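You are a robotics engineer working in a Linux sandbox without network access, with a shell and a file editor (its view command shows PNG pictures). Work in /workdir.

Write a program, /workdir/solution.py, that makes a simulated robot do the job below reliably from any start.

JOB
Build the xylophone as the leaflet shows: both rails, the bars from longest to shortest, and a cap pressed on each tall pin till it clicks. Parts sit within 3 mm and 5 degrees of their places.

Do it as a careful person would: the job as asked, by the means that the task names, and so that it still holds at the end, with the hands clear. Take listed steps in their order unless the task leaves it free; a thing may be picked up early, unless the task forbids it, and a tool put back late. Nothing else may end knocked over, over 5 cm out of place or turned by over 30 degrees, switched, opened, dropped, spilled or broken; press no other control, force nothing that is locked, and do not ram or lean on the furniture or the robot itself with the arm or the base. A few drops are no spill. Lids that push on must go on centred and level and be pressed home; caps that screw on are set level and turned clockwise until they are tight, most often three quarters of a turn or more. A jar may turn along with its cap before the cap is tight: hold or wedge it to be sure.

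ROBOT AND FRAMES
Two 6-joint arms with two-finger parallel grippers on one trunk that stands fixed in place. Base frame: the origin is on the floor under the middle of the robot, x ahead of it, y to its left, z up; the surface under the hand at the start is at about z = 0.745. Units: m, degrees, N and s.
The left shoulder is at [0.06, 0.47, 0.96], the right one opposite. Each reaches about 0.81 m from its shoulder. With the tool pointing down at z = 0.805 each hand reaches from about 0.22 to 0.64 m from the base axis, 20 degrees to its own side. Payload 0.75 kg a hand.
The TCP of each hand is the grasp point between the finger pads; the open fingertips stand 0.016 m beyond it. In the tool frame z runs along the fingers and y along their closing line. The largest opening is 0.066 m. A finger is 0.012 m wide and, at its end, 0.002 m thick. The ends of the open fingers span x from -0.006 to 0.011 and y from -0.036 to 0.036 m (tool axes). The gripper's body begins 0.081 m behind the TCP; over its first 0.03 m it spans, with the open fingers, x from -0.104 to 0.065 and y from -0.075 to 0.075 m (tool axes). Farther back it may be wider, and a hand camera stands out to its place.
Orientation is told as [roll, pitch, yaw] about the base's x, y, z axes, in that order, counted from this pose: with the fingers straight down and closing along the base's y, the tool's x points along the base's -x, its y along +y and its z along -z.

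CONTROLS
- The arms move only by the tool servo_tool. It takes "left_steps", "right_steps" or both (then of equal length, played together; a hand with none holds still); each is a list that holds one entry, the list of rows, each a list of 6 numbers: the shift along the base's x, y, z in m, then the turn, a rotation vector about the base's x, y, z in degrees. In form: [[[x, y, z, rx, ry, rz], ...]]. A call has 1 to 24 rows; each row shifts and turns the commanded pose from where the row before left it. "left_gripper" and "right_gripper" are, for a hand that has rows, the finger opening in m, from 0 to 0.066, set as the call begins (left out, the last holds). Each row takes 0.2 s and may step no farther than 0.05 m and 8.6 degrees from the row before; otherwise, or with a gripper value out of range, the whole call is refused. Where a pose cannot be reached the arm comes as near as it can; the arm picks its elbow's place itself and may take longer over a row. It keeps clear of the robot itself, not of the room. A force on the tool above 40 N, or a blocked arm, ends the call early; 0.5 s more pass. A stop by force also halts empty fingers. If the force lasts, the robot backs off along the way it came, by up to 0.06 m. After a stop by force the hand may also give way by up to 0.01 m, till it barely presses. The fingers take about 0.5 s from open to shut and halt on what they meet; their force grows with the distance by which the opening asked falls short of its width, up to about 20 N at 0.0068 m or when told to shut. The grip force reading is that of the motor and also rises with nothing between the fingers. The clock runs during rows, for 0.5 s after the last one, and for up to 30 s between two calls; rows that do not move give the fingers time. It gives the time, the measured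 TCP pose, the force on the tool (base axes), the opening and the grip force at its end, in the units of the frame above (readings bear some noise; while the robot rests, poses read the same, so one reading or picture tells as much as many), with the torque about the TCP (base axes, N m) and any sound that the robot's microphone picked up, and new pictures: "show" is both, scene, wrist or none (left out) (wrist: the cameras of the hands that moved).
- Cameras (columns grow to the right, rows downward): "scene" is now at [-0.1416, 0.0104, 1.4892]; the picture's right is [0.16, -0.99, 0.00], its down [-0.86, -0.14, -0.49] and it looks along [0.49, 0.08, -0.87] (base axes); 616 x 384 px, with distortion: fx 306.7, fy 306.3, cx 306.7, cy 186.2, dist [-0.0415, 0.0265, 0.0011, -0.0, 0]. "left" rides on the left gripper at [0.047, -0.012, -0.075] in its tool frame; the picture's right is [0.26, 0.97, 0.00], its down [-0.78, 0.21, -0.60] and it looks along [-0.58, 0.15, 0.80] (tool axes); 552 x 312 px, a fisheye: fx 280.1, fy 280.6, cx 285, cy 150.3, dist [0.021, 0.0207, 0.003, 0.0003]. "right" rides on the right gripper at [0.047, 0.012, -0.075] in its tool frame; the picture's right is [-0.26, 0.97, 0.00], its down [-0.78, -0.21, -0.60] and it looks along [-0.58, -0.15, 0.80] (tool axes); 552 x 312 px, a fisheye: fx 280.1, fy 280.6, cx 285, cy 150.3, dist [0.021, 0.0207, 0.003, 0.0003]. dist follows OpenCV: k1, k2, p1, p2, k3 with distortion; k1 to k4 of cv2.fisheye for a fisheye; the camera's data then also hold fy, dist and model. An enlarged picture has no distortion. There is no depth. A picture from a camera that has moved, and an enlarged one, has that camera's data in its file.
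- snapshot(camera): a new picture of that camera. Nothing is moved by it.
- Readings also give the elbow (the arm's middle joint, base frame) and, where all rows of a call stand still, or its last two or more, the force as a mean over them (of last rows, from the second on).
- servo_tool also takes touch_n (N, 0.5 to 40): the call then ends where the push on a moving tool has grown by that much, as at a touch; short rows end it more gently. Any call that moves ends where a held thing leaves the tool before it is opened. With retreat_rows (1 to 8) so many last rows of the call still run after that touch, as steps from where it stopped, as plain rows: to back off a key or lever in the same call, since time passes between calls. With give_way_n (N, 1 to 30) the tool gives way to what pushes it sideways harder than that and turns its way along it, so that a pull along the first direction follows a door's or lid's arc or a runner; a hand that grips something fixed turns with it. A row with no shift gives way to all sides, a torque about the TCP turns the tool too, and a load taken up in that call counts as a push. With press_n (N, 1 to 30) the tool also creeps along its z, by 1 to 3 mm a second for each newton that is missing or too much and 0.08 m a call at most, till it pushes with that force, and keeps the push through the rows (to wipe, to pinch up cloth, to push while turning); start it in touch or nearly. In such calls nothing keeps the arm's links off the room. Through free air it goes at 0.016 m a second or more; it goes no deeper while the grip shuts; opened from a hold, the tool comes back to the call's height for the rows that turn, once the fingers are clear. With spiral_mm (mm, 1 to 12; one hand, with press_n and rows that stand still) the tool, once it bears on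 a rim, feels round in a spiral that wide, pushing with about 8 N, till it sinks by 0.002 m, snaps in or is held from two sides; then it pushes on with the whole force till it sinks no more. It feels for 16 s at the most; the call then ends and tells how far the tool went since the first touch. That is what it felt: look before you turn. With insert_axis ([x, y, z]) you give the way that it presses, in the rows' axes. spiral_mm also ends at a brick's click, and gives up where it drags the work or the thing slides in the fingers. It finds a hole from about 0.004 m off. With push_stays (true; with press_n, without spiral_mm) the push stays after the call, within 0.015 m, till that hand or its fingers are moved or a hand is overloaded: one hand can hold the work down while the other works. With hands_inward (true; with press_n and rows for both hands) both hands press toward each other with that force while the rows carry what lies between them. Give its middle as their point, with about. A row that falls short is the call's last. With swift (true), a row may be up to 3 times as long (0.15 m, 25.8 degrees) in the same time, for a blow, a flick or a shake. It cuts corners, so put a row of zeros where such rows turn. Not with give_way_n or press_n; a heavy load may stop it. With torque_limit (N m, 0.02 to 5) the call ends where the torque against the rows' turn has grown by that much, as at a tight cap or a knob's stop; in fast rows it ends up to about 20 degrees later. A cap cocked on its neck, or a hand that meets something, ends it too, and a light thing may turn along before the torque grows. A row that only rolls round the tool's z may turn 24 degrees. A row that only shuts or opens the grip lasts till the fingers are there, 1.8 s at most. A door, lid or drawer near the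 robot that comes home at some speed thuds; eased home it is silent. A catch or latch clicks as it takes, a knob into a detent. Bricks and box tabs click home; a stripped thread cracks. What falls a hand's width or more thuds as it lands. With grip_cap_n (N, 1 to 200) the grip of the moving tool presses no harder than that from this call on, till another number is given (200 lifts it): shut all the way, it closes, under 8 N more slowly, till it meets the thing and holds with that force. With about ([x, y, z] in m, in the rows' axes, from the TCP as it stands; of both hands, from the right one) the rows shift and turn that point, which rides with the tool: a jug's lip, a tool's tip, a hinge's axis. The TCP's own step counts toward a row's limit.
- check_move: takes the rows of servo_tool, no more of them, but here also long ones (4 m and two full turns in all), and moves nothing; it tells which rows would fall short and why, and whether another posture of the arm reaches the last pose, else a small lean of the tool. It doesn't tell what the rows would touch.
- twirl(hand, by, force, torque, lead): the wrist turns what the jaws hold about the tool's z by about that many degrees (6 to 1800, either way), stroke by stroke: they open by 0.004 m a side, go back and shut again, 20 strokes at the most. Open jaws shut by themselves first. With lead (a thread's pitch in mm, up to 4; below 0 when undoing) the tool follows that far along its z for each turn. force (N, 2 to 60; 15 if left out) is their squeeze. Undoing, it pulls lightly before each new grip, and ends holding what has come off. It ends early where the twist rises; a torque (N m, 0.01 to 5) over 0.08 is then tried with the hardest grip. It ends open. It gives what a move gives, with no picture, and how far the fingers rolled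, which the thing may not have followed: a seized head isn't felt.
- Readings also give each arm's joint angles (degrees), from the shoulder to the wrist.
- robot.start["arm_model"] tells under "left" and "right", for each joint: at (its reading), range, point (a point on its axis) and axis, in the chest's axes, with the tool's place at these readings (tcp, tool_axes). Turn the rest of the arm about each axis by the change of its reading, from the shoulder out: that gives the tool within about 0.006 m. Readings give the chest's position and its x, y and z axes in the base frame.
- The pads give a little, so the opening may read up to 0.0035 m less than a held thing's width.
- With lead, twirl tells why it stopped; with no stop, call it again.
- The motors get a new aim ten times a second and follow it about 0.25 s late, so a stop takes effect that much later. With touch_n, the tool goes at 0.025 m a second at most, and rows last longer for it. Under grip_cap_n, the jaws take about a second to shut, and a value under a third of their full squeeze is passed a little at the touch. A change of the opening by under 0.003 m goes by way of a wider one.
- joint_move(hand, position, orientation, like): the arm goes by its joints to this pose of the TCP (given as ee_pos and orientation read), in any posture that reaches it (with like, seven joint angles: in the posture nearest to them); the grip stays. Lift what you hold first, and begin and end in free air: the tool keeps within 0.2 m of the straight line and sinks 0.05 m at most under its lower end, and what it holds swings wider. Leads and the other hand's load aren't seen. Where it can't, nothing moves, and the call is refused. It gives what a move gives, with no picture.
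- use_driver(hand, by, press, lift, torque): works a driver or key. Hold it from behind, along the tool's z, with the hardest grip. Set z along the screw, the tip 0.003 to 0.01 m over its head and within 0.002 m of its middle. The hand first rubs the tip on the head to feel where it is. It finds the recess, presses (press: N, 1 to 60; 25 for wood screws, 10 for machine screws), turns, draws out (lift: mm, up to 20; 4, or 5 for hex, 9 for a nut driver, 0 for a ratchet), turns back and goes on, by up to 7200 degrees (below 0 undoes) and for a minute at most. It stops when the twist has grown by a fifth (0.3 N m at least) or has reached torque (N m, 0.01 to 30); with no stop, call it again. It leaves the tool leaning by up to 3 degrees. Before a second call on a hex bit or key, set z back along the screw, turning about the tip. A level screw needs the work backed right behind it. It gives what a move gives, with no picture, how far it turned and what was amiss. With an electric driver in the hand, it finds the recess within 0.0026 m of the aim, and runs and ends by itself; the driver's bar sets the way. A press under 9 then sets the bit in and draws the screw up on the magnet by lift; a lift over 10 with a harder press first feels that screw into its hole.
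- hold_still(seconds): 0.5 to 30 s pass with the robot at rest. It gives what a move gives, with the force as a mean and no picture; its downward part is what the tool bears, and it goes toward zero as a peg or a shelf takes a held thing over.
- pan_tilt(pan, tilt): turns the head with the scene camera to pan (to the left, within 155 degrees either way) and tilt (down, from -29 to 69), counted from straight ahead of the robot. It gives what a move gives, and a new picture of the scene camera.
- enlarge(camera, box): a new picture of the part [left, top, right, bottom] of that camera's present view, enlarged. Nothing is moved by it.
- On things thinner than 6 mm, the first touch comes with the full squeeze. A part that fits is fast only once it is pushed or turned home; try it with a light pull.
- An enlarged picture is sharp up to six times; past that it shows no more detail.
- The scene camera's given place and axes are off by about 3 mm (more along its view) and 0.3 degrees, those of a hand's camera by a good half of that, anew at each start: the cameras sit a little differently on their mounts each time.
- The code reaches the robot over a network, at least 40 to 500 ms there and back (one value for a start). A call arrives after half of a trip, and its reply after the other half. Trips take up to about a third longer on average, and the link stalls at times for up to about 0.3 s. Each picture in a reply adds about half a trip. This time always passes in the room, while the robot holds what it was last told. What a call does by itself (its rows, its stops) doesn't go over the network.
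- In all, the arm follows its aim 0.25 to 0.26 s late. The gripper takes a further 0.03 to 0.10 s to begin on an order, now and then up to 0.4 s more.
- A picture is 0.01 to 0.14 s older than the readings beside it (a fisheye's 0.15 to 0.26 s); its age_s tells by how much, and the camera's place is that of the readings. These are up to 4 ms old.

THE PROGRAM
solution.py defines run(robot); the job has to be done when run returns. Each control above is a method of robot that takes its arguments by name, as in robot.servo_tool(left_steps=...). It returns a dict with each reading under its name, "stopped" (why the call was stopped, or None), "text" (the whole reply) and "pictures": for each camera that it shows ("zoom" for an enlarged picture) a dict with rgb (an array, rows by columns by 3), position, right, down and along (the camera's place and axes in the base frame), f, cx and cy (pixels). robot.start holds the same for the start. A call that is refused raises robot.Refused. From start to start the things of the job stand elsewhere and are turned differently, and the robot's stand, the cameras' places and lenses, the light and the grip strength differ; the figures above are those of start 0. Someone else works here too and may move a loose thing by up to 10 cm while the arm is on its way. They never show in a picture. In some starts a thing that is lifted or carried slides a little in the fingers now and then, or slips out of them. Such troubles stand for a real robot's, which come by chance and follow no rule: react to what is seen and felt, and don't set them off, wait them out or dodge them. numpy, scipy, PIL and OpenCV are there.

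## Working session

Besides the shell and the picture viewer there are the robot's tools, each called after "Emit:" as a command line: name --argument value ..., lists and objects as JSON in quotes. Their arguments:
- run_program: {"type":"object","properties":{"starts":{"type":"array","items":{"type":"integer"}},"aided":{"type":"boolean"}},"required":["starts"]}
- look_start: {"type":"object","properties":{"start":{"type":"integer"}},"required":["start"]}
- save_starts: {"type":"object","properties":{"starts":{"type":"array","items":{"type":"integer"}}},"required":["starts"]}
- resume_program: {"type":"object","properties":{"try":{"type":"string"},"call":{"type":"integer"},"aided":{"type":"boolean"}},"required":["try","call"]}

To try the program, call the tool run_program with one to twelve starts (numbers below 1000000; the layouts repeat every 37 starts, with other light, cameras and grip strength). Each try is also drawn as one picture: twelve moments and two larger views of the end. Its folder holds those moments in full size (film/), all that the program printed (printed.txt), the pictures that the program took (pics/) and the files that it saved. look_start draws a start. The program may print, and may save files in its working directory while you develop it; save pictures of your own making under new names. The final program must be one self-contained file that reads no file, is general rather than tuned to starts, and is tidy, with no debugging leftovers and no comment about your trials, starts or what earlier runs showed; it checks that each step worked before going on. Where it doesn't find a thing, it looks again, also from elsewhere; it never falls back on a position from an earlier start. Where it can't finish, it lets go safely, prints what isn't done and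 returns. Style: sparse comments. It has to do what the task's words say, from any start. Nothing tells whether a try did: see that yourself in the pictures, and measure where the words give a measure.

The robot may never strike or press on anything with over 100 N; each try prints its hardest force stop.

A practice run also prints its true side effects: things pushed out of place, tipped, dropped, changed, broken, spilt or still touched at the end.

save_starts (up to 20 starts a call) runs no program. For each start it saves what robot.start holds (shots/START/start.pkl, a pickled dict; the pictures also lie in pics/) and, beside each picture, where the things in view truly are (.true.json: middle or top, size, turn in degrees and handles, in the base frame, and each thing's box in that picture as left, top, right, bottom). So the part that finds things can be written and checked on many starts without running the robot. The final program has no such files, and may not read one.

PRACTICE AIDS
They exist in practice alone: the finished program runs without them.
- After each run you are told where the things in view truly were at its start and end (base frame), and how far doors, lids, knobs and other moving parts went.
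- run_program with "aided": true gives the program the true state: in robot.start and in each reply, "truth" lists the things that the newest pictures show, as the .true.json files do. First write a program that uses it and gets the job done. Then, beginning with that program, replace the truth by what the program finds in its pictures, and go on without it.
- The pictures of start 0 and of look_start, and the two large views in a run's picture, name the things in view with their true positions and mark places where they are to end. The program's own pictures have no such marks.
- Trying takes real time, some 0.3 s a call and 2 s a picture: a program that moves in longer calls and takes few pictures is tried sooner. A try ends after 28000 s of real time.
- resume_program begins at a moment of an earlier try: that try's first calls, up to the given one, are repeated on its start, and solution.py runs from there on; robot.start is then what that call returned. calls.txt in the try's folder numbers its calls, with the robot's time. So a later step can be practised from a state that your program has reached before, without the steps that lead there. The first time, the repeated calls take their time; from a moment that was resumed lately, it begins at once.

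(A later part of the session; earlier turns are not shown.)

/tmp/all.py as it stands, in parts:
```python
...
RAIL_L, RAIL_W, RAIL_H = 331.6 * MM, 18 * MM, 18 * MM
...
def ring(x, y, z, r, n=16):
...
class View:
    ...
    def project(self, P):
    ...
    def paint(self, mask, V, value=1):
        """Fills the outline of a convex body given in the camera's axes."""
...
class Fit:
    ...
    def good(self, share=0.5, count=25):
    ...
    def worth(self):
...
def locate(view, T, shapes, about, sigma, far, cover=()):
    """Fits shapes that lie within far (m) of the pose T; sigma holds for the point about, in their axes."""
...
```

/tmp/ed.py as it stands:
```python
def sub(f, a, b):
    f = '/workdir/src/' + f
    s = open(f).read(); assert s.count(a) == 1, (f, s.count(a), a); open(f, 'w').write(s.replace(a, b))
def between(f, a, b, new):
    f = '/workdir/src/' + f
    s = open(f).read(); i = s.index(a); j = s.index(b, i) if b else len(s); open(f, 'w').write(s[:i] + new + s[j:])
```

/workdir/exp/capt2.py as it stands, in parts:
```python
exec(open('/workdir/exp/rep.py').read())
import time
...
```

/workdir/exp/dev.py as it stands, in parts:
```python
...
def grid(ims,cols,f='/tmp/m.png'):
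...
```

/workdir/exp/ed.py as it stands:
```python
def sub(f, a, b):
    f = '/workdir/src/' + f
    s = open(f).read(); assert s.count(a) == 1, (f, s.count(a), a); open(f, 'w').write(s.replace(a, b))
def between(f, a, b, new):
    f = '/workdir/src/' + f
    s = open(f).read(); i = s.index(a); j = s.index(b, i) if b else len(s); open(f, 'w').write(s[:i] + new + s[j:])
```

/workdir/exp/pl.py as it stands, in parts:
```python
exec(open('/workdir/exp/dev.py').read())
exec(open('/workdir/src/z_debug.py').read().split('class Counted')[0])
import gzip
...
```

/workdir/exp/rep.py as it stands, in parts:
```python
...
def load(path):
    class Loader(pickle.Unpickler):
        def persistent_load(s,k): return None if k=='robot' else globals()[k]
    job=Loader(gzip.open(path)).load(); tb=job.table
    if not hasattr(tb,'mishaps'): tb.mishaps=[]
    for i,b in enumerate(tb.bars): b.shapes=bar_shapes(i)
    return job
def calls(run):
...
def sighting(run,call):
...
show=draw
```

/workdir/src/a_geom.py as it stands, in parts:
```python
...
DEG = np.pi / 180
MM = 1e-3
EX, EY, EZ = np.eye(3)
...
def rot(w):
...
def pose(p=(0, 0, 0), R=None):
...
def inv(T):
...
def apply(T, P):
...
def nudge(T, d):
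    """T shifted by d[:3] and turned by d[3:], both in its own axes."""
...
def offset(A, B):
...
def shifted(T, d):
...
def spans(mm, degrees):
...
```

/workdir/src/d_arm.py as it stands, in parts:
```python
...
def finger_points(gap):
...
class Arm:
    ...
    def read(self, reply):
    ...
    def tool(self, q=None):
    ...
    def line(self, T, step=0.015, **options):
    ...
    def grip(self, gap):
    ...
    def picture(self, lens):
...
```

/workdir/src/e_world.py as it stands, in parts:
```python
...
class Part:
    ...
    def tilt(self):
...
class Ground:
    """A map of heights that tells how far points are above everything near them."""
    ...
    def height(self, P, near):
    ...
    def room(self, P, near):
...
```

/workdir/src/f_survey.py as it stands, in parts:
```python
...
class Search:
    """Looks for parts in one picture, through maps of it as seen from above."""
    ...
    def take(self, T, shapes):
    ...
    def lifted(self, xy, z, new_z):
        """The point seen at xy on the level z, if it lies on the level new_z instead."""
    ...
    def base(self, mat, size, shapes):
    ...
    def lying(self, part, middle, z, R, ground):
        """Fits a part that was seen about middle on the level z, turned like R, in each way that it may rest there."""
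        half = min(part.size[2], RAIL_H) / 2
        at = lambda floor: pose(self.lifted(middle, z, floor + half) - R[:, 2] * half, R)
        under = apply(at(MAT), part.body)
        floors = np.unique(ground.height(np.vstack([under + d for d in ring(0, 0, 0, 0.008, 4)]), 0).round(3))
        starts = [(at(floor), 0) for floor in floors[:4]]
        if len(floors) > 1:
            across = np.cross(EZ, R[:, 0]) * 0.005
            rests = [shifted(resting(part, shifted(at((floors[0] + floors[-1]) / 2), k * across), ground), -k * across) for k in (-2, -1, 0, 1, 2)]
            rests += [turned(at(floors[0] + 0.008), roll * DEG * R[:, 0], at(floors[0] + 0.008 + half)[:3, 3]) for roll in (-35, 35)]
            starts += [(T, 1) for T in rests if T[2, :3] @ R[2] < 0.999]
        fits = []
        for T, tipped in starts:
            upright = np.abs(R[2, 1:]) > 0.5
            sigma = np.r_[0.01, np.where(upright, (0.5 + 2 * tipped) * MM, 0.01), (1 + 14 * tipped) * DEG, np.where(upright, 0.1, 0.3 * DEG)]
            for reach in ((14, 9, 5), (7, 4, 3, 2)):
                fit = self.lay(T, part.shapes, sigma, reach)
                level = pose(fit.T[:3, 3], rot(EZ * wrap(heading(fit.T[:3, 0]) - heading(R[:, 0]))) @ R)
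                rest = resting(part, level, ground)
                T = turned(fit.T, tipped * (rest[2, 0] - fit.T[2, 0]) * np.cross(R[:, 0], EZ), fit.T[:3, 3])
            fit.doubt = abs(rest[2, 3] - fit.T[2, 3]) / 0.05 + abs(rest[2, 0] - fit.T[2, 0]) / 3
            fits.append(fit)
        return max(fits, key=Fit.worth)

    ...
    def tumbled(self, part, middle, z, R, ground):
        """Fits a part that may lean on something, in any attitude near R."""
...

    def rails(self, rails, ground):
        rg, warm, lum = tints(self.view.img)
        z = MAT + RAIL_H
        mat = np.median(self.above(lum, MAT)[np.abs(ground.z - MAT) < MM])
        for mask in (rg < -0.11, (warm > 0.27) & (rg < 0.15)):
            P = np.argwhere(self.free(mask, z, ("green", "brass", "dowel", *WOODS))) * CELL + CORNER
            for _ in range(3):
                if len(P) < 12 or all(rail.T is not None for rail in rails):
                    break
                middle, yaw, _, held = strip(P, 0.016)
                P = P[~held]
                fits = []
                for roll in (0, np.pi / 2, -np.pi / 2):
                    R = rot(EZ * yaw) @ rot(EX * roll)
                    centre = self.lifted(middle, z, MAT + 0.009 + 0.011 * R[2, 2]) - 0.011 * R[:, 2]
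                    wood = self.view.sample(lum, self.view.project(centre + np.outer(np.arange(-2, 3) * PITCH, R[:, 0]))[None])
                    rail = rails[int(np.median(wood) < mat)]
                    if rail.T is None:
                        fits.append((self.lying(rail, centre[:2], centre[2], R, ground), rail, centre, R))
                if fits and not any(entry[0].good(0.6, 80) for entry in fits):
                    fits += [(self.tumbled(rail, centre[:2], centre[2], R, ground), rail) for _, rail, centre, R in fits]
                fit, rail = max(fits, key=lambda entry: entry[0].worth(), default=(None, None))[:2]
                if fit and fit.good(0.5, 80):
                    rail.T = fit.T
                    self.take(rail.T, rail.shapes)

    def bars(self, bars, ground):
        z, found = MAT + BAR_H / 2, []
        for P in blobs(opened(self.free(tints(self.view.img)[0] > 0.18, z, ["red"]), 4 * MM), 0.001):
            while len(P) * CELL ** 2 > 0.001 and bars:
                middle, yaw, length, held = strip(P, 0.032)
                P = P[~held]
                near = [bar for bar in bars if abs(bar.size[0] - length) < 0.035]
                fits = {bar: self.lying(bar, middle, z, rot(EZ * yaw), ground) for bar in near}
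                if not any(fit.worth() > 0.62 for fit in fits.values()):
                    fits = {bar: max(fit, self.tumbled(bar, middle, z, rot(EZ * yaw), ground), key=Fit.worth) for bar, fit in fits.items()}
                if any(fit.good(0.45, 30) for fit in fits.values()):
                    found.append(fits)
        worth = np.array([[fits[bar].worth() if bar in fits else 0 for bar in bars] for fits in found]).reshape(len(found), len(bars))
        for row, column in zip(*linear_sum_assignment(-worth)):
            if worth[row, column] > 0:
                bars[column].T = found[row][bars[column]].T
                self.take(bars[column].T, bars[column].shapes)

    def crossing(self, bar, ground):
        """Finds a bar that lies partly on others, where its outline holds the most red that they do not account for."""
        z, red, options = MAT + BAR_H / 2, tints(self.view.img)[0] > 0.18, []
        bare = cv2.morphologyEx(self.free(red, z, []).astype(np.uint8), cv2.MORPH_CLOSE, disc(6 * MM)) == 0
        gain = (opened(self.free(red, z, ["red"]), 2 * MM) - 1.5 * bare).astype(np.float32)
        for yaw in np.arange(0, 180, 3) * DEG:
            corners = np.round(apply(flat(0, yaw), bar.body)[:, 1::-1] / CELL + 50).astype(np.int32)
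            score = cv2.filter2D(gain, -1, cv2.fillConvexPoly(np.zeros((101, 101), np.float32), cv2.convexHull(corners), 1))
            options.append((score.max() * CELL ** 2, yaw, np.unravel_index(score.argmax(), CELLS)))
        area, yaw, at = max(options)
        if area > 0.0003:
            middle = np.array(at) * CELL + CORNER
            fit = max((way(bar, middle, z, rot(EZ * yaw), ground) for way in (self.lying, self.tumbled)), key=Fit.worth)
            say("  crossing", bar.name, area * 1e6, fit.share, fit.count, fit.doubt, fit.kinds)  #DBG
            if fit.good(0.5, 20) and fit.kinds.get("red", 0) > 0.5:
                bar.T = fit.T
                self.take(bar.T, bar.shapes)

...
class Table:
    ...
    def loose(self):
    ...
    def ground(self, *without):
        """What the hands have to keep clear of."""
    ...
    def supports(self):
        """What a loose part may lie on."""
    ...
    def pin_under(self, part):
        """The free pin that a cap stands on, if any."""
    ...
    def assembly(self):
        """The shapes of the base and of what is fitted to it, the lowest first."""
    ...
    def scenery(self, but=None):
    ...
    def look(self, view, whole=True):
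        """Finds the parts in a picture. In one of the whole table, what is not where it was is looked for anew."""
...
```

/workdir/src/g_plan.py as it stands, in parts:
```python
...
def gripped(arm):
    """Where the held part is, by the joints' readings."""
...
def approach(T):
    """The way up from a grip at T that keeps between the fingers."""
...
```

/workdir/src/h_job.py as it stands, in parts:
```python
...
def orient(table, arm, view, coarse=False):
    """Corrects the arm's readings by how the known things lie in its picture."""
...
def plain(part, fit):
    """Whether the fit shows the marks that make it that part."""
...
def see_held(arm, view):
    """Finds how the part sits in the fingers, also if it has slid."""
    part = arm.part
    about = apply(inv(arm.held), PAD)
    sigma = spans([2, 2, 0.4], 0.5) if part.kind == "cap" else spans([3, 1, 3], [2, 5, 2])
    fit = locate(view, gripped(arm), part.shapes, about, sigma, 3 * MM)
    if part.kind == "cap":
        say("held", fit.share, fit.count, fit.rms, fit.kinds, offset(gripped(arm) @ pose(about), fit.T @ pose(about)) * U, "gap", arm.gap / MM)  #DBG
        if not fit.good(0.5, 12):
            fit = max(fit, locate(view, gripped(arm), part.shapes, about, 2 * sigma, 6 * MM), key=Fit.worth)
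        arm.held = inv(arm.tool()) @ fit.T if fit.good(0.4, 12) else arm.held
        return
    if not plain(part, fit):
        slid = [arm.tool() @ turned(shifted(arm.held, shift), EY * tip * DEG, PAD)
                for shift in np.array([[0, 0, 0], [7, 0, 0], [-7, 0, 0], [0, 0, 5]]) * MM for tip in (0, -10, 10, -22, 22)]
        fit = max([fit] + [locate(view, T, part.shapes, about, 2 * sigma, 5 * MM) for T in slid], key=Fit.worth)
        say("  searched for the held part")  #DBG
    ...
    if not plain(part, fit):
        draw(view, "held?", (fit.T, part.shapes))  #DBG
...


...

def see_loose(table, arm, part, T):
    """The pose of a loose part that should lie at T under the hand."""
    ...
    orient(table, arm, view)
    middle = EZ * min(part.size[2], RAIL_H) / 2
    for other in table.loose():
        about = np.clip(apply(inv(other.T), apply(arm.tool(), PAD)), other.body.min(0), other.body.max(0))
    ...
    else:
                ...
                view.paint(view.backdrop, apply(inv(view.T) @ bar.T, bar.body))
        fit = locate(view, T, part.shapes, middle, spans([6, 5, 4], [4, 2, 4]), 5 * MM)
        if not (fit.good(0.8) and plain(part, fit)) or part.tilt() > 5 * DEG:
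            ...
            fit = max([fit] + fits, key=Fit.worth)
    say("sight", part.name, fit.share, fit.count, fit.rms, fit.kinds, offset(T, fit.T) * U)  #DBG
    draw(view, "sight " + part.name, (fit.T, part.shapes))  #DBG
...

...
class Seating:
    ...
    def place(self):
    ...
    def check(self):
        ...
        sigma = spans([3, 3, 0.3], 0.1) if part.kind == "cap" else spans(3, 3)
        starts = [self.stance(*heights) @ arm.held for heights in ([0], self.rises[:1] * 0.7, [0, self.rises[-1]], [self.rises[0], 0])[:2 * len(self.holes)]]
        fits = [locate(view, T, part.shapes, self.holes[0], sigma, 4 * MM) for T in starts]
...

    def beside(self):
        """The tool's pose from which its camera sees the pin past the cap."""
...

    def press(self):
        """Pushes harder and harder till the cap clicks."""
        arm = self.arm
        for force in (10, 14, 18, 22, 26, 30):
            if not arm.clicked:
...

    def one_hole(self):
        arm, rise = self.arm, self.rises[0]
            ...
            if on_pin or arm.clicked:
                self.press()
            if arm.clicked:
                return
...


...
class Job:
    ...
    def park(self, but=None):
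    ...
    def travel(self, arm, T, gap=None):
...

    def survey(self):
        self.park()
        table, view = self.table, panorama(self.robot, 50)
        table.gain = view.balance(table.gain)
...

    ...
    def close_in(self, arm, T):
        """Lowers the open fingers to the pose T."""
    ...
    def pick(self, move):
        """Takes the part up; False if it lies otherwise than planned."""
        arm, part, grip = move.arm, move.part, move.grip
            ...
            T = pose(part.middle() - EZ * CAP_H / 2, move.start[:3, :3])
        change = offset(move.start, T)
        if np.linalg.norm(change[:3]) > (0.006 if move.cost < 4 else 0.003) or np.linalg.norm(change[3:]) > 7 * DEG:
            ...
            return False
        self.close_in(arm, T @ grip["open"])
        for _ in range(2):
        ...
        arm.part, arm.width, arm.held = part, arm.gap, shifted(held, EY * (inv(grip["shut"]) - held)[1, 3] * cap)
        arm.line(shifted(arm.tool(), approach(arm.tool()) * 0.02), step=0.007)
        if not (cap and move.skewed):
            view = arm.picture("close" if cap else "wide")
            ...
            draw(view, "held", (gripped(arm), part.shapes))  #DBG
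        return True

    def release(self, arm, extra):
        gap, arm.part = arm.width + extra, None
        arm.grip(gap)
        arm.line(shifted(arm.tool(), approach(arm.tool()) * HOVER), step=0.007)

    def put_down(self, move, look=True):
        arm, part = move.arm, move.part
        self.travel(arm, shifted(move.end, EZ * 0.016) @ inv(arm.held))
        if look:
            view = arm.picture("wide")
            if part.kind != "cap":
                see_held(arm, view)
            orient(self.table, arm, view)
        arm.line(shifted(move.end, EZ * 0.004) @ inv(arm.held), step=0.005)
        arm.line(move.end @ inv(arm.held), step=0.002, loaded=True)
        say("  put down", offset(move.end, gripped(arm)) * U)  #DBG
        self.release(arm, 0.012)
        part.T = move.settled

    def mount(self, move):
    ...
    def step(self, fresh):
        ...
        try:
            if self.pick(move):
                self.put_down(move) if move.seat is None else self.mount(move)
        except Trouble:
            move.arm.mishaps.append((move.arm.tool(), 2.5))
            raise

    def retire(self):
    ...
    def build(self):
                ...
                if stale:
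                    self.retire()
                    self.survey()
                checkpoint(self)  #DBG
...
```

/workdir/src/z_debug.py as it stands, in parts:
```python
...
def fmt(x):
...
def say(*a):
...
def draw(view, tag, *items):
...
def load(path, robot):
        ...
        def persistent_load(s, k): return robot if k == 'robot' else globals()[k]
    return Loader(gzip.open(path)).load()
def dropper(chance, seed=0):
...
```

```bash
cd /workdir; cat > /tmp/e.py <<'E'
exec(open('/workdir/exp/ed.py').read())
F='f_survey.py'; H='h_job.py'
sub(F,'bars[column].T = found[row][bars[column]].T','bars[column].T, bars[column].sure = found[row][bars[column]].T, worth[row, column] > 0.7')
sub(F,'''                bar.T = fit.T
                self.take(bar.T, bar.shapes)''','''                bar.T, bar.sure = fit.T, False
                self.take(bar.T, bar.shapes)''')
between(H,'        fit = locate(view, T, part.shapes, middle, spans([6, 5, 4], [4, 2, 4]), 5 * MM)','    say("sight"','''        fit = see_wood(view, part, T, table.head)
''')
sub(H,'''def see_loose(table''','''def see_wood(view, part, T, head):
    """Fits a rail or bar near T; failing that, also rolled, and higher or lower along the head camera's line of sight."""
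    middle = EZ * min(part.size[2], RAIL_H) / 2
    fit = locate(view, T, part.shapes, middle, spans([6, 5, 4], [4, 2, 4]), 5 * MM)
    sight = (head - T[:3, 3]) / (head - T[:3, 3])[2]
    rounds = (product([0], (0, -8, 8), (0, -20, 20, -40, 40)), product((-11, 0, 12, 24), (-5, 5), (0, -30, 30, -60, 60, 90)))
    for tries, enough in zip(rounds, (0.8 + (part.tilt() > 5 * DEG), 0.8)):
        if not (fit.good(enough) and plain(part, fit)):
            starts = [shifted(nudge(T @ pose(middle), [along * MM, 0, 0, roll * DEG, 0, 0]) @ pose(-middle), up * MM * sight) for up, along, roll in tries]
            fit = max([fit] + [locate(view, start, part.shapes, middle, spans([8, 8, 4], [12, 4, 6]), 8 * MM) for start in starts], key=Fit.worth)
    if part.kind == "bar" and fit.T[2, 2] < -0.3:
        fit.T = fit.T @ pose(2 * middle, rot(EX * np.pi))
    return fit


def see_loose(table''')
sub(H,'''    middle = EZ * min(part.size[2], RAIL_H) / 2
    for other in table.loose():''','''    for other in table.loose():''')
between(H,'        change = offset(move.start, T)','        self.close_in(arm, T @ grip["open"])','''        change, patience = offset(move.start, T), 1 + max(part.looks - 1, 0) / 2
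        part.looks += 1
        if np.linalg.norm(change[:3]) > (0.006 if move.cost < 4 else 0.003) * patience or np.linalg.norm(change[3:]) > 7 * DEG * patience:
            return False
        if self.table.ground(part).room(apply(T @ grip["open"], finger_points(move.gap)), 0.002) < min(room, 0) - 5 * MM and part.looks < 4:
            return False
        part.looks, T = 0, shifted(T, EZ * 1.5 * MM * len(self.table.pin_under(part)))
''')
between(H,'        arm.line(shifted(arm.tool(), approach(arm.tool()) * 0.02), step=0.007)\n        if not (cap and move.skewed):','    def release(','''        return True

    def lift(self, move):
        """Raises the gripped part, after drawing it out from under the ends of the fitted bars."""
        arm, part, cap = move.arm, move.part, move.part.kind == "cap"
        eaves = Ground(self.table.floor * 0, [bar for bar in self.table.bars if bar.on is not None])
        body, shifts = apply(part.T, part.body), np.vstack([ring(0, 0, 0, r * MM) for r in range(0, 40, 3)])
        aside = shifts[np.argmin((eaves.height(body + shifts[:, None], 0.006) > body[:, 2].max() + 0.008).any(1))]
        if aside.any():
            say("  aside", aside / MM)  #DBG
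            arm.line(shifted(arm.tool(), 1.2 * aside + EZ * 0.004), step=0.004)
        arm.line(shifted(arm.tool(), approach(arm.tool()) * 0.02), step=0.007)
        if not (cap and move.skewed):
            view = arm.picture("close" if cap else "wide")
            see_held(arm, view)
            draw(view, "held", (gripped(arm), part.shapes))  #DBG

''')
sub(H,'"""Takes the part up; False if it lies otherwise than planned."""','"""Grips the part; False if it lies otherwise than planned."""')
sub(H,'''        part.T = move.settled
''','''        part.T, part.sure = move.settled, True
''')
sub(H,'''        if part.kind == "cap":
            self.travel(arm, shifted(seating.beside(), EZ * 0.006))''','''        if table.pin_under(part):
            seating.push_home()
        elif part.kind == "cap":
            self.travel(arm, shifted(seating.beside(), EZ * 0.006))''')
sub(H,'''    def one_hole(self):''','''    def push_home(self):
        """Presses a cap that was found standing on its pin."""
        T = gripped(self.arm)
        self.seat = pose(self.seat[:3, 3], (inv(self.base) @ T)[:3, :3])
        self.base = shifted(self.base, (T - self.place())[:3, 3] * [1, 1, 0])
        self.arm.clicked = False
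        self.press(22)

    def one_hole(self):''')
sub(H,'def press(self):','def press(self, most):')
sub(H,'for force in (10, 14, 18, 22, 26, 30):','for force in range(10, most + 1, 4):')
sub(H,'                self.press()\n','                self.press(26)\n')
sub(H,'[:2 * len(self.holes)]]','[:1 if part.kind == "cap" else 4]]')
sub(H,'''            if self.pick(move):
                self.put_down(move) if move.seat is None else self.mount(move)''','''            if self.pick(move):
                if move.seat is None or not table.pin_under(move.part):
                    self.lift(move)
                self.put_down(move) if move.seat is None else self.mount(move)''')
sub(H,'''    def survey(self):
        self.park()
''','''    def survey(self, anew=False):
        self.park()
        for part in self.table.loose() if anew else ():
            part.T = None
''')
sub(H,'''                    self.retire()
                    self.survey()''','''                    self.retire()
                    self.survey(anew=idle > 7)''')
sub('z_debug.py',"    return Loader(gzip.open(path)).load()","    return Loader(gzip.open(path)).load()")
E
python3 /tmp/e.py
cat > /tmp/e.py <<'E'
s=open('/workdir/exp/rep.py').read()
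s=s.replace("    if not hasattr(tb,'mishaps'): tb.mishaps=[]\n","""    for a in job.arms: a.mishaps=getattr(a,'mishaps',[])
    tb.head=getattr(tb,'head',np.array([-0.14,0,1.49]))
    for p in [tb.base]+tb.rails+tb.bars+tb.caps: p.sure=getattr(p,'sure',True); p.looks=0
""")
open('/workdir/exp/rep.py','w').write(s)
E
python3 /tmp/e.py; cat exp/dev.py | head -30; cat exp/sv2.py; for r in 2 4 7 13 17; do echo == $r; grep -E 'MOVE|TROUBLE|DROP|^survey|^sight' runs/031_start$r/log.txt | grep -A8 -E 'DROP bar' | cut -c1-150 | head -24; done
```

```text
import sys,pickle,glob
sys.path.insert(0,'/workdir/exp')
import lib0
src=''.join(open(f).read() for f in sorted(glob.glob('/workdir/src/[a-y]_*.py')))
open('/tmp/all.py','w').write(src)
exec(compile(src,'/tmp/all.py','exec'))
np.set_printoptions(precision=2,suppress=True,linewidth=200)
def draw(view,C,shapes,im=None,col=(255,0,255),sc=1,cover=()):
    if im is None: im=cv2.resize(view.rgb,None,fx=sc,fy=sc,interpolation=cv2.INTER_CUBIC)
    for kind,X,n,w in outline(view,C,shapes,cover,step=3):
        for u in view.pixels(apply(C,X)):
            x,y=np.round((u+0.5)*sc-0.5).astype(int)
            if 0<=y<im.shape[0] and 0<=x<im.shape[1]: im[y,x]=col
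    return im
def grid(ims,cols,f='/tmp/m.png'):
    h=max(i.shape[0] for i in ims);w=max(i.shape[1] for i in ims)
    M=np.zeros((h*((len(ims)+cols-1)//cols),w*cols,3),np.uint8)
    for k,i in enumerate(ims): M[k//cols*h:k//cols*h+i.shape[0],k%cols*w:k%cols*w+i.shape[1]]=i
    cv2.imwrite(f,M[...,::-1])
exec(open('/workdir/exp/pano.py').read())
names=['longest','second','third','fourth','fifth','sixth','seventh','shortest']
RUN={}
for r in sorted(glob.glob('/workdir/runs/02[2356]_*')):
    RUN.setdefault(int(r.split('start')[1]),r)
def view_of(s,k=0): return stitch([pic(f) for f in panos(RUN[s])[k][1]])
def test(s):
    v=view_of(s); t0=time.time(); tb=Table(); v.balance(); tb.first_look(v); t1=time.time(); v.T=shifted(v.told,tb.head_error); tb.look(v); t2=time.time()
    T=truth(s); o=[]; E=[]
    for p,n in zip([tb.base]+tb.rails+tb.bars,['base','maple','walnut']+names):
        if p.T is None: o.append(n+' MISSING'); continue
        t=[t for t in T if n in t['name']][0]; V=apply(p.T,p.points); c=(V.min(0)+V.max(0))/2
        e=(c-t['centre'])*1000; E.append((n,e,p.tilt()/DEG,t['tilt']))
    m=np.median([e for _,e,_,_ in E],0)*[1,1,0]
    for n,e,a,b in E:
        if np.abs(e-m).max()>2.5 or abs(a-b)>4: o.append('%s %s t%.0f/%d'%(n,fmt(e-m),a,b))
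    print(s,'caps',len(tb.caps),'t %.1f %.1f'%(t1-t0,t2-t1),' | '.join(o),flush=True)
    return v,tb
if __name__=='__main__':
    for s in list(map(int,sys.argv[1:])) or sorted(RUN): test(s)
== 2
DROP bar 1 35 42 [559.5 230.2 823.9]
TROUBLE test drop
survey 16 loose; 8 caps []
MOVE bar 1 left from 0.566,0.220,0.768 t8 to seat u-49 z9 l30 c2 gap38 call169 t320
sight bar 1 1.00 82 0.28 hol:1.00 red:1.00 [0.2 1.5 -0.4 3.4 -0.0 0.3]
MOVE bar 2 left from 0.493,0.278,0.756 t0 to seat u-47 z9 l30 c0 gap38 call195 t362
sight bar 2 1.00 95 0.18 hol:1.00 red:1.00 [-0.1 0.7 0.3 0.4 0.0 0.1]
DROP bar 2 24 41 [425.1 365.7 809.9]
TROUBLE test drop
survey 14 loose; 8 caps ['bar 4']
MOVE bar 2 left from 0.435,0.367,0.756 t0 to seat u-47 z9 l30 c0 gap38 call223 t403
sight bar 2 0.33 31 0.35 hol:0.00 red:0.45 [-12.0 -7.3 0.7 0.3 0.3 -8.0]
TROUBLE bar 2 is not where it was
survey 14 loose; 8 caps ['bar 4']
MOVE bar 2 left from 0.435,0.367,0.756 t0 to seat u-47 z9 l30 c3 gap38 call236 t427
sight bar 2 0.28 23 0.48 hol:0.06 red:0.34 [9.9 5.4 -2.4 -36.1 -0.1 -8.2]
== 4
DROP bar 1 40 43 [542.4 149.0 830.5]
TROUBLE test drop
survey 17 loose; 9 caps []
MOVE bar 1 left from 0.525,0.183,0.786 t91 to 0.40,-0.01,75 u36 z6 l90 c7 gap24 call113 t216
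sight bar 1 0.84 115 0.29 hol:0.50 red:0.91 [10.9 -8.0 -1.0 -6.0 -0.7 1.8]
MOVE bar 1 left from 0.535,0.185,0.777 t84 to 0.40,-0.01,75 u36 z6 l90 c7 gap24 call116 t239
sight bar 1 0.81 109 0.29 hol:0.00 red:0.99 [3.4 -8.2 -1.3 5.5 0.1 1.3]
MOVE bar 1 left from 0.539,0.185,0.769 t90 to 0.38,-0.01,90 u76 z6 l90 c8 gap24 call118 t248
sight bar 1 0.90 123 0.46 hol:0.50 red:0.98 [1.6 -0.3 1.4 -10.9 0.1 -0.5]
== 7
DROP bar 3 23 40 [427.2 429.8 807.9]
TROUBLE test drop
survey 13 loose; 7 caps []
MOVE bar 3 left from 0.422,0.430,0.752 t5 to seat u-44 z9 l30 c0 gap38 call208 t410
sight bar 3 0.39 37 0.31 hol:0.12 red:0.49 [2.0 -5.3 1.5 -13.4 -1.0 -0.4]
TROUBLE bar 3 is not where it was
survey 13 loose; 7 caps []
MOVE bar 3 left from 0.422,0.430,0.752 t5 to seat u-44 z9 l30 c3 gap38 call221 t431
sight bar 3 0.37 35 0.34 hol:0.04 red:0.48 [10.3 0.6 0.6 0.4 -0.8 -0.4]
== 13
DROP bar 2 13 16 [470.6 204.7 833.0]
TROUBLE test drop
survey 15 loose; 8 caps []
MOVE bar 2 left from 0.443,0.213,0.816 t21 to seat u-47 z9 l30 c0 gap38 call162 t285
sight bar 2 0.59 37 0.33 hol:0.38 red:0.72 [9.6 -0.9 0.6 -42.2 -1.9 -1.2]
MOVE bar 2 left from 0.453,0.213,0.815 t25 to seat u-47 z9 l18 c1 gap38 call165 t298
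sight bar 2 0.74 43 0.41 hol:0.59 red:0.83 [-0.0 2.0 -3.4 -43.1 0.7 -5.5]
MOVE bar 2 left from 0.452,0.214,0.811 t68 to 0.32,0.09,-120 u0 z6 l90 c5 gap24 call167 t302
sight bar 2 0.58 33 0.28 hol:0.50 red:0.64 [8.1 -1.4 -2.8 21.5 -3.0 1.9]
== 17
DROP bar 6 4 41 [386.5 -286.4 781.7]
TROUBLE test drop
survey 13 loose; 10 caps []
MOVE bar 6 right from 0.386,-0.285,0.756 t0 to seat u-38 z9 l30 c0 gap38 call585 t1106
sight bar 6 1.00 83 0.21 hol:1.00 red:1.00 [-0.2 -0.1 0.1 0.7 0.0 -0.2]
MOVE bar 7 right from 0.391,-0.430,0.752 t14 to seat u-36 z9 l30 c0 gap38 call608 t1157
sight bar 7 1.00 81 0.30 hol:1.00 red:1.00 [-0.4 0.3 1.1 -2.0 0.5 0.3]
DROP bar 7 21 28 [559.1 -262.3 819.1]
TROUBLE test drop
survey 12 loose; 10 caps []
MOVE bar 7 right from 0.563,-0.260,0.756 t0 to seat u-27 z9 l18 c2 gap38 call634 t1195
sight bar 7 0.99 84 0.23 hol:1.00 red:0.98 [1.9 0.5 0.4 -0.7 0.3 -0.1]
MOVE bar 8 right from 0.487,-0.290,0.760 t1 to seat u34 z8 l10 c2 gap38 call661 t1270
sight bar 8 0.99 105 0.25 hol:1.00 red:0.99 [1.5 2.0 -2.2 0.6 -0.7 0.5]
MOVE a cap right from 0.521,-0.629,0.745 t0 to seat u-2 z10 l30 c0 gap26 call689 t1325
sight a cap 0.29 10 0.10 bla:0.29 [-32.6 19.5 6.5 -84.6 30.7 0.0]
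```

```bash
cd /workdir; cat > exp/dr.py <<'E'
exec(open('/workdir/exp/rep.py').read())
cases=[(2,215,223),(4,105,113),(7,200,208),(13,154,162),(17,437,445)]
if len(sys.argv)>1: cases=[cases[int(k)] for k in sys.argv[1:]]
ims=[]
for s,sv,sg in cases:
    run='runs/031_start%d'%s; P,pt=calls(run); sv=min(pt,key=lambda c:abs(c-sv))
    job,arm,part=sighting(run,sg); name=part.name
    tb,v=survey(run,sv); 
    for p in tb.bars+tb.rails:
        if p.name==name: p.T=None; new=p
    t=time.time(); tb.look(v); print(s,sv,name,'missing',[p.name for p in tb.rails+tb.bars if p.T is None],len(tb.caps),'%.1f'%(time.time()-t))
    T=new.T if new.T is not None else part.T
    im=draw(v,inv(v.T),tb.scenery(new)); im=draw(v,inv(v.T)@T,new.shapes,im,(0,255,255)); u=v.project(T[:3,3]).astype(int)
    ims.append(cv2.resize(np.pad(im,((140,140),(140,140),(0,0)))[u[1]:u[1]+280,u[0]:u[0]+280],(552,552),interpolation=cv2.INTER_CUBIC))
    view=arm.picture('wide'); orient(tb,arm,view)
    for bar in tb.bars:
        if bar is not new and bar.T is not None: view.paint(view.backdrop, apply(inv(view.T) @ bar.T, bar.body))
    new.T=T; t=time.time(); fit=see_wood(view,new,T,tb.head)
    print('   ',fmt(fit.share),fit.count,fmt(fit.kinds),fmt(offset(T,fit.T)*U),'tilt %.0f z %.0f'%(np.degrees(np.arccos(fit.T[2,2])),fit.T[2,3]*1000),plain(new,fit),'%.1f'%(time.time()-t))
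    view.backdrop*=0; ims.append(draw(view,inv(view.T)@fit.T,new.shapes,col=(0,255,255)))
grid([cv2.resize(i,(440,440),interpolation=cv2.INTER_AREA) for i in ims],4)
E
timeout 550 python3 exp/dr.py
```

```text
2 215 bar 2 missing ['bar 2'] 8 17.6
    1.00 68 hol:1.00 red:1.00 [-3.1 10.2 12.3 0.9 0.2 -0.1] tilt 1 z 768 True 4.5
4 105 bar 1 missing [] 8 15.8
    0.90 98 red:0.90 [11.1 -7.1 -1.9 -2.7 -0.7 1.6] tilt 88 z 778 True 0.6
7 200 bar 3 missing [] 7 12.5Traceback (most recent call last):
  File "/workdir/exp/dr.py", line 15, in <module>
    view=arm.picture('wide'); orient(tb,arm,view)
                              ~~~~~~^^^^^^^^^^^^^
  File "/tmp/all.py", line 1471, in orient
    if coarse or not ok: draw(view, "orient", (view.T @ fit.C, shapes, cover))  #DBG
                         ~~~~^^^^^^^^^^^^^^^^^^^^^^^^^^^^^^^^^^^^^^^^^^^^^^^^^
  File "<string>", line 10, in draw
  File "/tmp/all.py", line 294, in outline
    for k, (kind, V) in enumerate(shapes):
           ^^^^^^^^^
ValueError: too many values to unpack (expected 2)
```

View /tmp/m.png

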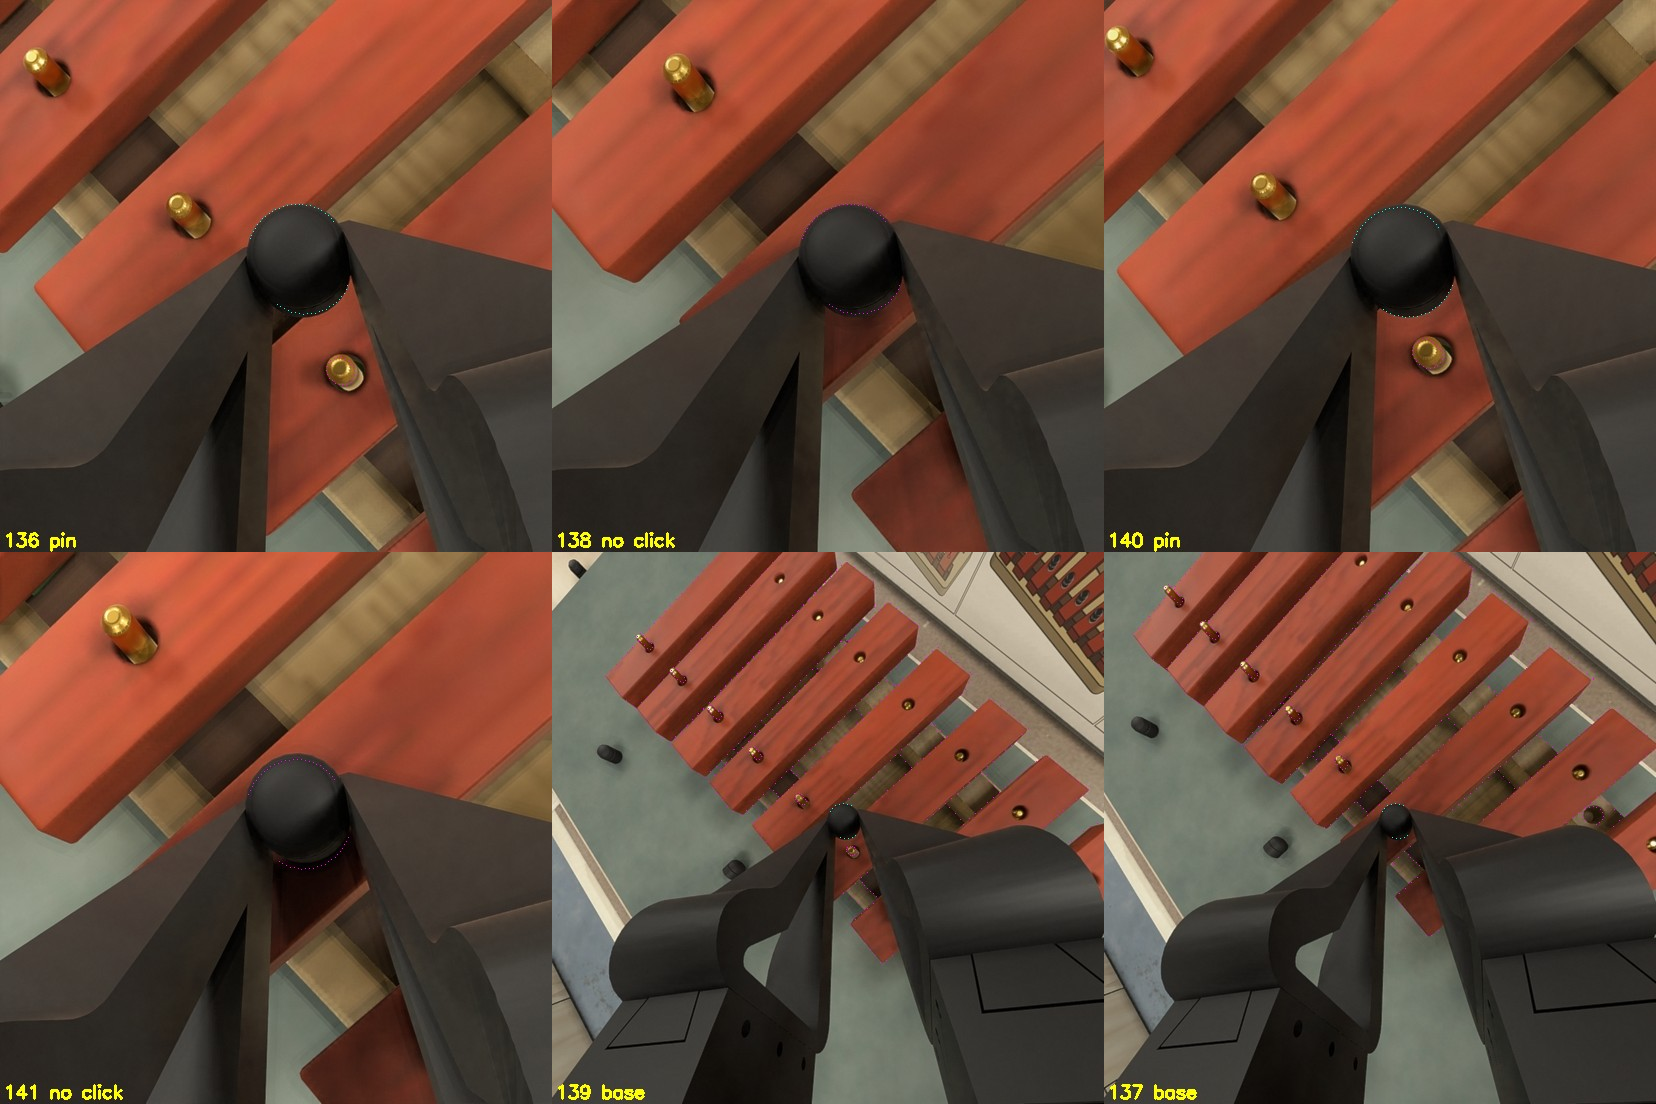

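```bash
cd /workdir; rm /tmp/m.png; sed -i 's/^ims=\[\]/ims=[]; draw=lambda *a: None/; s/im=draw(/im=show(/g; s/append(draw(/append(show(/' exp/dr.py; timeout 550 python3 exp/dr.py
```

```text
2 215 bar 2 missing ['bar 2'] 8 18.2
    1.00 68 hol:1.00 red:1.00 [-3.1 10.2 12.3 0.9 0.2 -0.1] tilt 1 z 768 True 4.0
4 105 bar 1 missing [] 8 14.6
    0.90 98 red:0.90 [11.1 -7.1 -1.9 -2.7 -0.7 1.6] tilt 88 z 778 True 0.8
7 200 bar 3 missing [] 7 16.5
    1.00 146 red:1.00 [-5.3 12.5 12.7 90.3 -0.3 -0.4] tilt 92 z 766 True 3.4
13 154 bar 2 missing [] 8 14.7
    0.60 50 red:0.60 [17.7 5.5 -2.0 -21.6 1.5 -0.7] tilt 80 z 826 True 3.1
17 437 bar 5 missing [] 8 23.3
    1.00 62 hol:1.00 red:1.00 [0.0 0.1 -0.0 -0.3 0.0 -0.2] tilt 0 z 768 True 0.1
```

View /tmp/m.png

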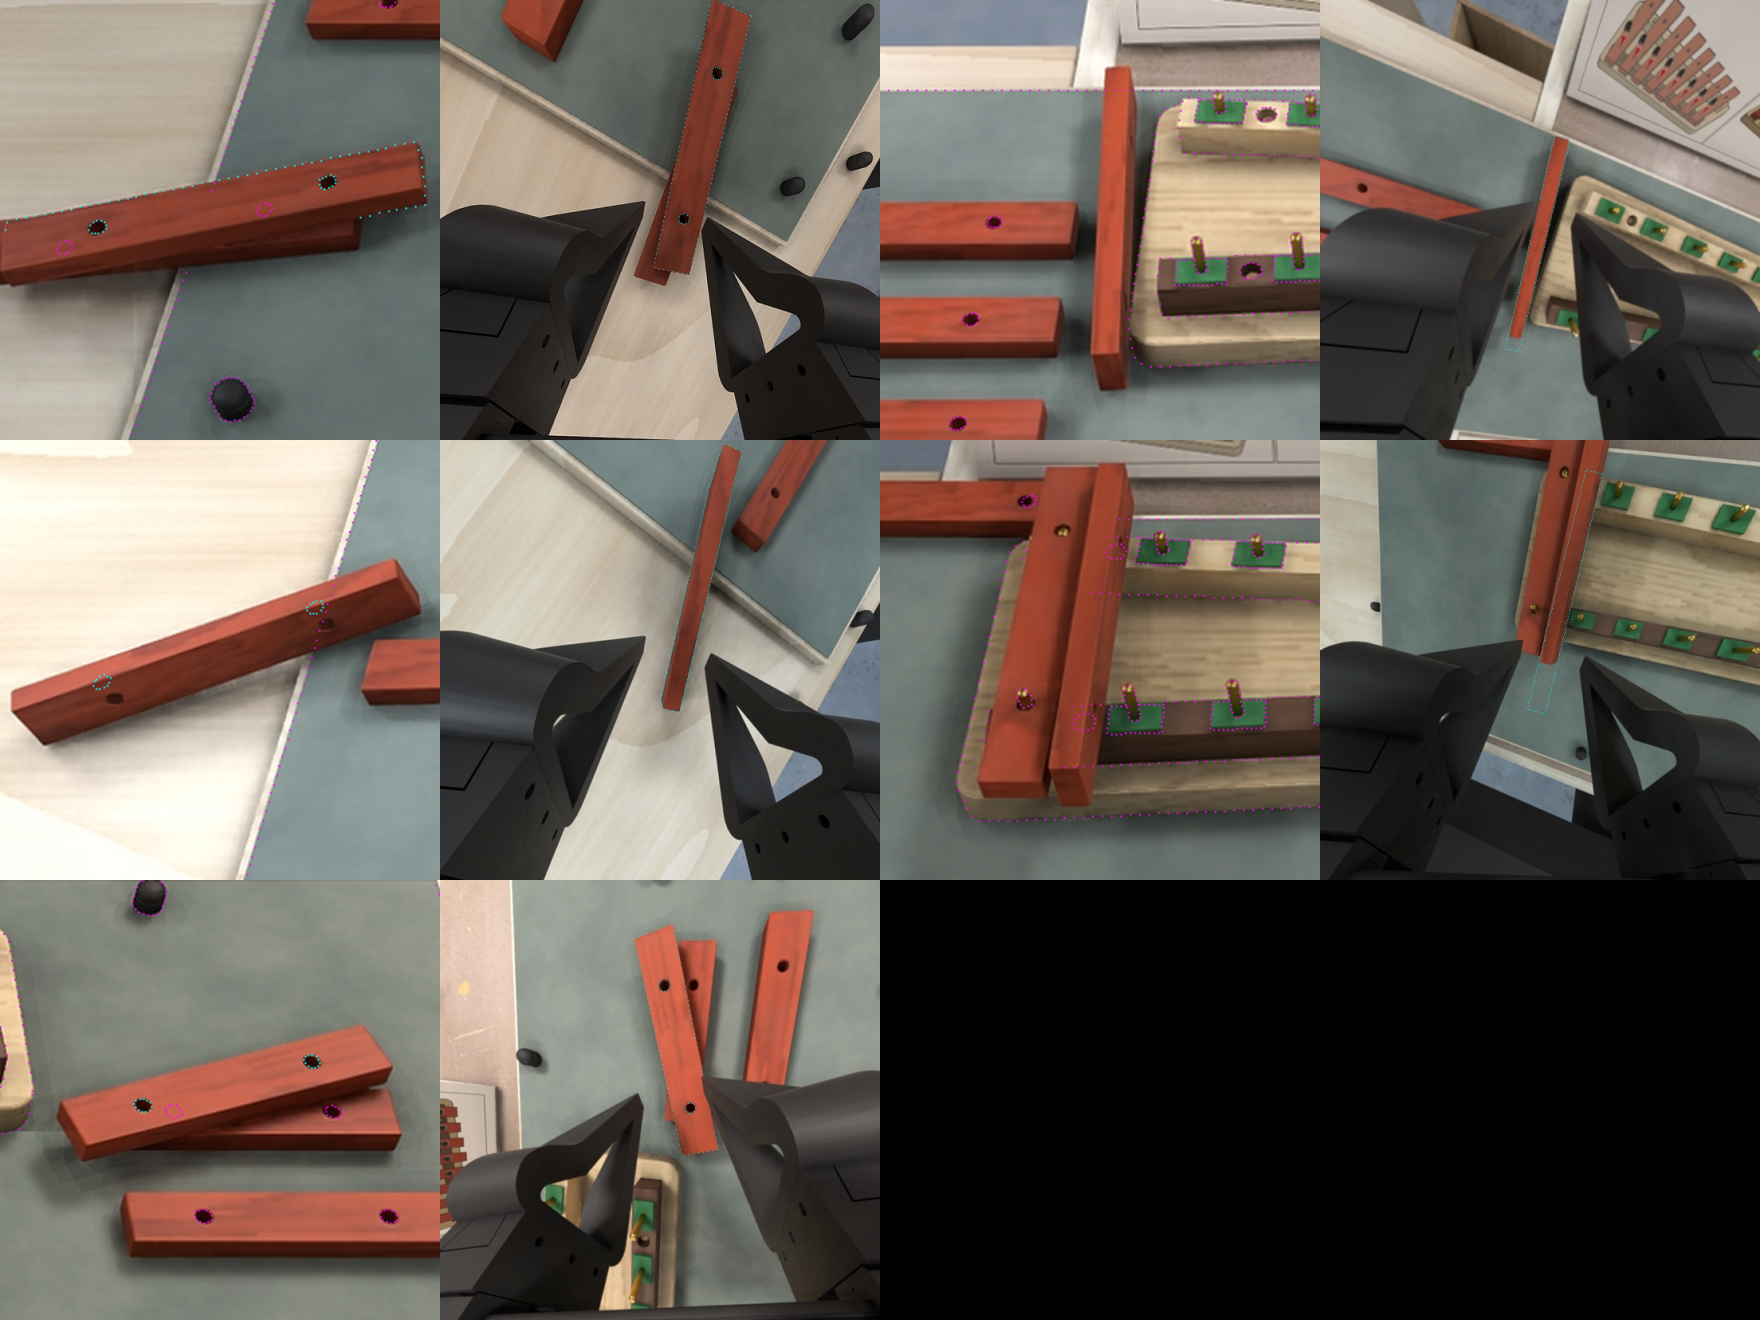

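```bash
cd /workdir; cat > /tmp/e.py <<'E'
exec(open('/workdir/exp/ed.py').read())
F='f_survey.py'; H='h_job.py'
sub(F,'''        at = lambda floor: pose(self.lifted(middle, z, floor + half) - R[:, 2] * half, R)
''','''        at = lambda floor: pose(self.lifted(middle, z, floor + np.ptp(part.body @ R[2]) / 2) - R[:, 2] * half, R)
''')
sub(F,'''    def rails(self, rails, ground):''','''    def any_way(self, bar, middle, z, yaw, ground):
        """Fits a bar that does not lie plainly flat: it may also stand on its edge or lean."""
        R = rot(EZ * yaw)
        return max(self.lying(bar, middle, z, R @ rot(EX * np.pi / 2), ground), self.tumbled(bar, middle, z, R, ground), key=Fit.worth)

    def rails(self, rails, ground):''')
sub(F,'''                if not any(fit.worth() > 0.62 for fit in fits.values()):
                    fits = {bar: max(fit, self.tumbled(bar, middle, z, rot(EZ * yaw), ground), key=Fit.worth) for bar, fit in fits.items()}''',
'''                if not any(fit.worth() > 0.62 and fit.kinds.get("hole", 0) > 0.3 for fit in fits.values()):
                    fits = {bar: max(fit, self.any_way(bar, middle, z, yaw, ground), key=Fit.worth) for bar, fit in fits.items()}''')
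sub(F,'''            fit = max((way(bar, middle, z, rot(EZ * yaw), ground) for way in (self.lying, self.tumbled)), key=Fit.worth)''',
'''            fit = max(self.lying(bar, middle, z, rot(EZ * yaw), ground), self.any_way(bar, middle, z, yaw, ground), key=Fit.worth)''')
sub(H,'zip(rounds, (0.8 + (part.tilt() > 5 * DEG), 0.8))','zip(rounds, (0.8 + (part.tilt() > 5 * DEG), 0.8 if part.sure else 0.96))')
sub(F,'''                    rail.T = fit.T
''','''                    rail.T, rail.sure = fit.T, fit.worth() > 0.7
''')
sub(F,'worth[row, column] > 0.7','worth[row, column] > 0.7 and found[row][bars[column]].T[2, 2] > 0.7')
E
python3 /tmp/e.py; sed -i "s/^ims=\[\]; draw/say=lambda *a: print(*map(fmt,a)) if 'cross' in a[0] or 'lump' in a[0] else None\nims=[]; draw/; s/len(tb.caps),'%.1f'/len(tb.caps),None if new.T is None else (fmt(new.middle()*1000),fmt(new.tilt()\/DEG),new.sure),'%.1f'/" exp/dr.py;  timeout 550 python3 exp/dr.py 0 1 2 3
```

```text
  crossing bar 2 1318.0 0.24 29 0.06 hol:0.12 red:0.27
2 215 bar 2 missing ['bar 2'] 8 None 21.8
    1.00 68 hol:1.00 red:1.00 [-3.1 10.2 12.3 0.9 0.2 -0.1] tilt 1 z 768 True 4.7
4 105 bar 1 missing [] 8 ('[540.5 180.8 769.0]', '90.00', np.False_) 18.8
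    1.00 102 red:1.00 [-0.3 -0.4 1.4 -7.2 -0.1 0.2] tilt 83 z 769 True 0.9
7 200 bar 3 missing [] 7 ('[417.0 425.1 765.5]', '91.08', np.False_) 21.8
    0.99 145 red:0.99 [-1.7 -0.5 -0.0 0.7 1.3 1.7] tilt 92 z 765 True 0.5
13 154 bar 2 missing [] 8 ('[468.5 211.9 807.1]', '89.99', np.False_) 11.3
    1.00 62 red:1.00 [3.0 -0.1 -0.6 0.3 -0.0 0.7] tilt 90 z 807 True 0.5
```

```bash
cd /workdir; cat > /tmp/t.py <<'E'
exec(open('/workdir/exp/rep.py').read())
run='runs/031_start2'; P,pt=calls(run); tb,v=survey(run,min(pt,key=lambda c:abs(c-215))); bar=tb.bars[1]; bar.T=None
S=Search(v); S.take(tb.base.T,tb.assembly())
for p in tb.loose(): S.take(p.T,p.shapes)
print(tb.bars[3].T)
log=[]
L=S.lay
def lay(T,*a):
    f=L(T,*a); log.append((T,f)); return f
S.lay=lay; say=lambda *a: print(*map(fmt,a))
S.crossing(bar,tb.supports()); v.backdrop*=0
ims=[]
for T,f in log[:12]:
    im=show(v,inv(v.T)@T,bar.shapes); im=show(v,inv(v.T)@f.T,bar.shapes,im,(0,255,255)); u=v.project(np.r_[0.435,0.367,0.76]).astype(int)
    ims.append(im[u[1]-70:u[1]+70,u[0]-170:u[0]+170]); print(fmt(T[:3,3]*1000),fmt(f.T[:3,3]*1000),fmt(f.share),fmt(f.doubt))
grid(ims,4)
E
python3 /tmp/t.py
```

```text
[[-0.14 -0.99 -0.    0.42]
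 [ 0.98 -0.14  0.13  0.38]
 [-0.13  0.02  0.99  0.75]
 [ 0.    0.    0.    1.  ]]
  crossing bar 2 1318.0 0.24 29 0.06 hol:0.12 red:0.27
[791.5 -117.7 745.0] [790.0 -121.6 745.0] 0.14 0.00
[790.0 -121.6 745.0] [790.9 -121.5 745.0] 0.17 0.00
[776.9 -116.3 758.0] [772.7 -117.8 758.0] 0.08 0.00
[772.7 -117.8 758.0] [771.6 -117.3 758.0] 0.09 0.00
```

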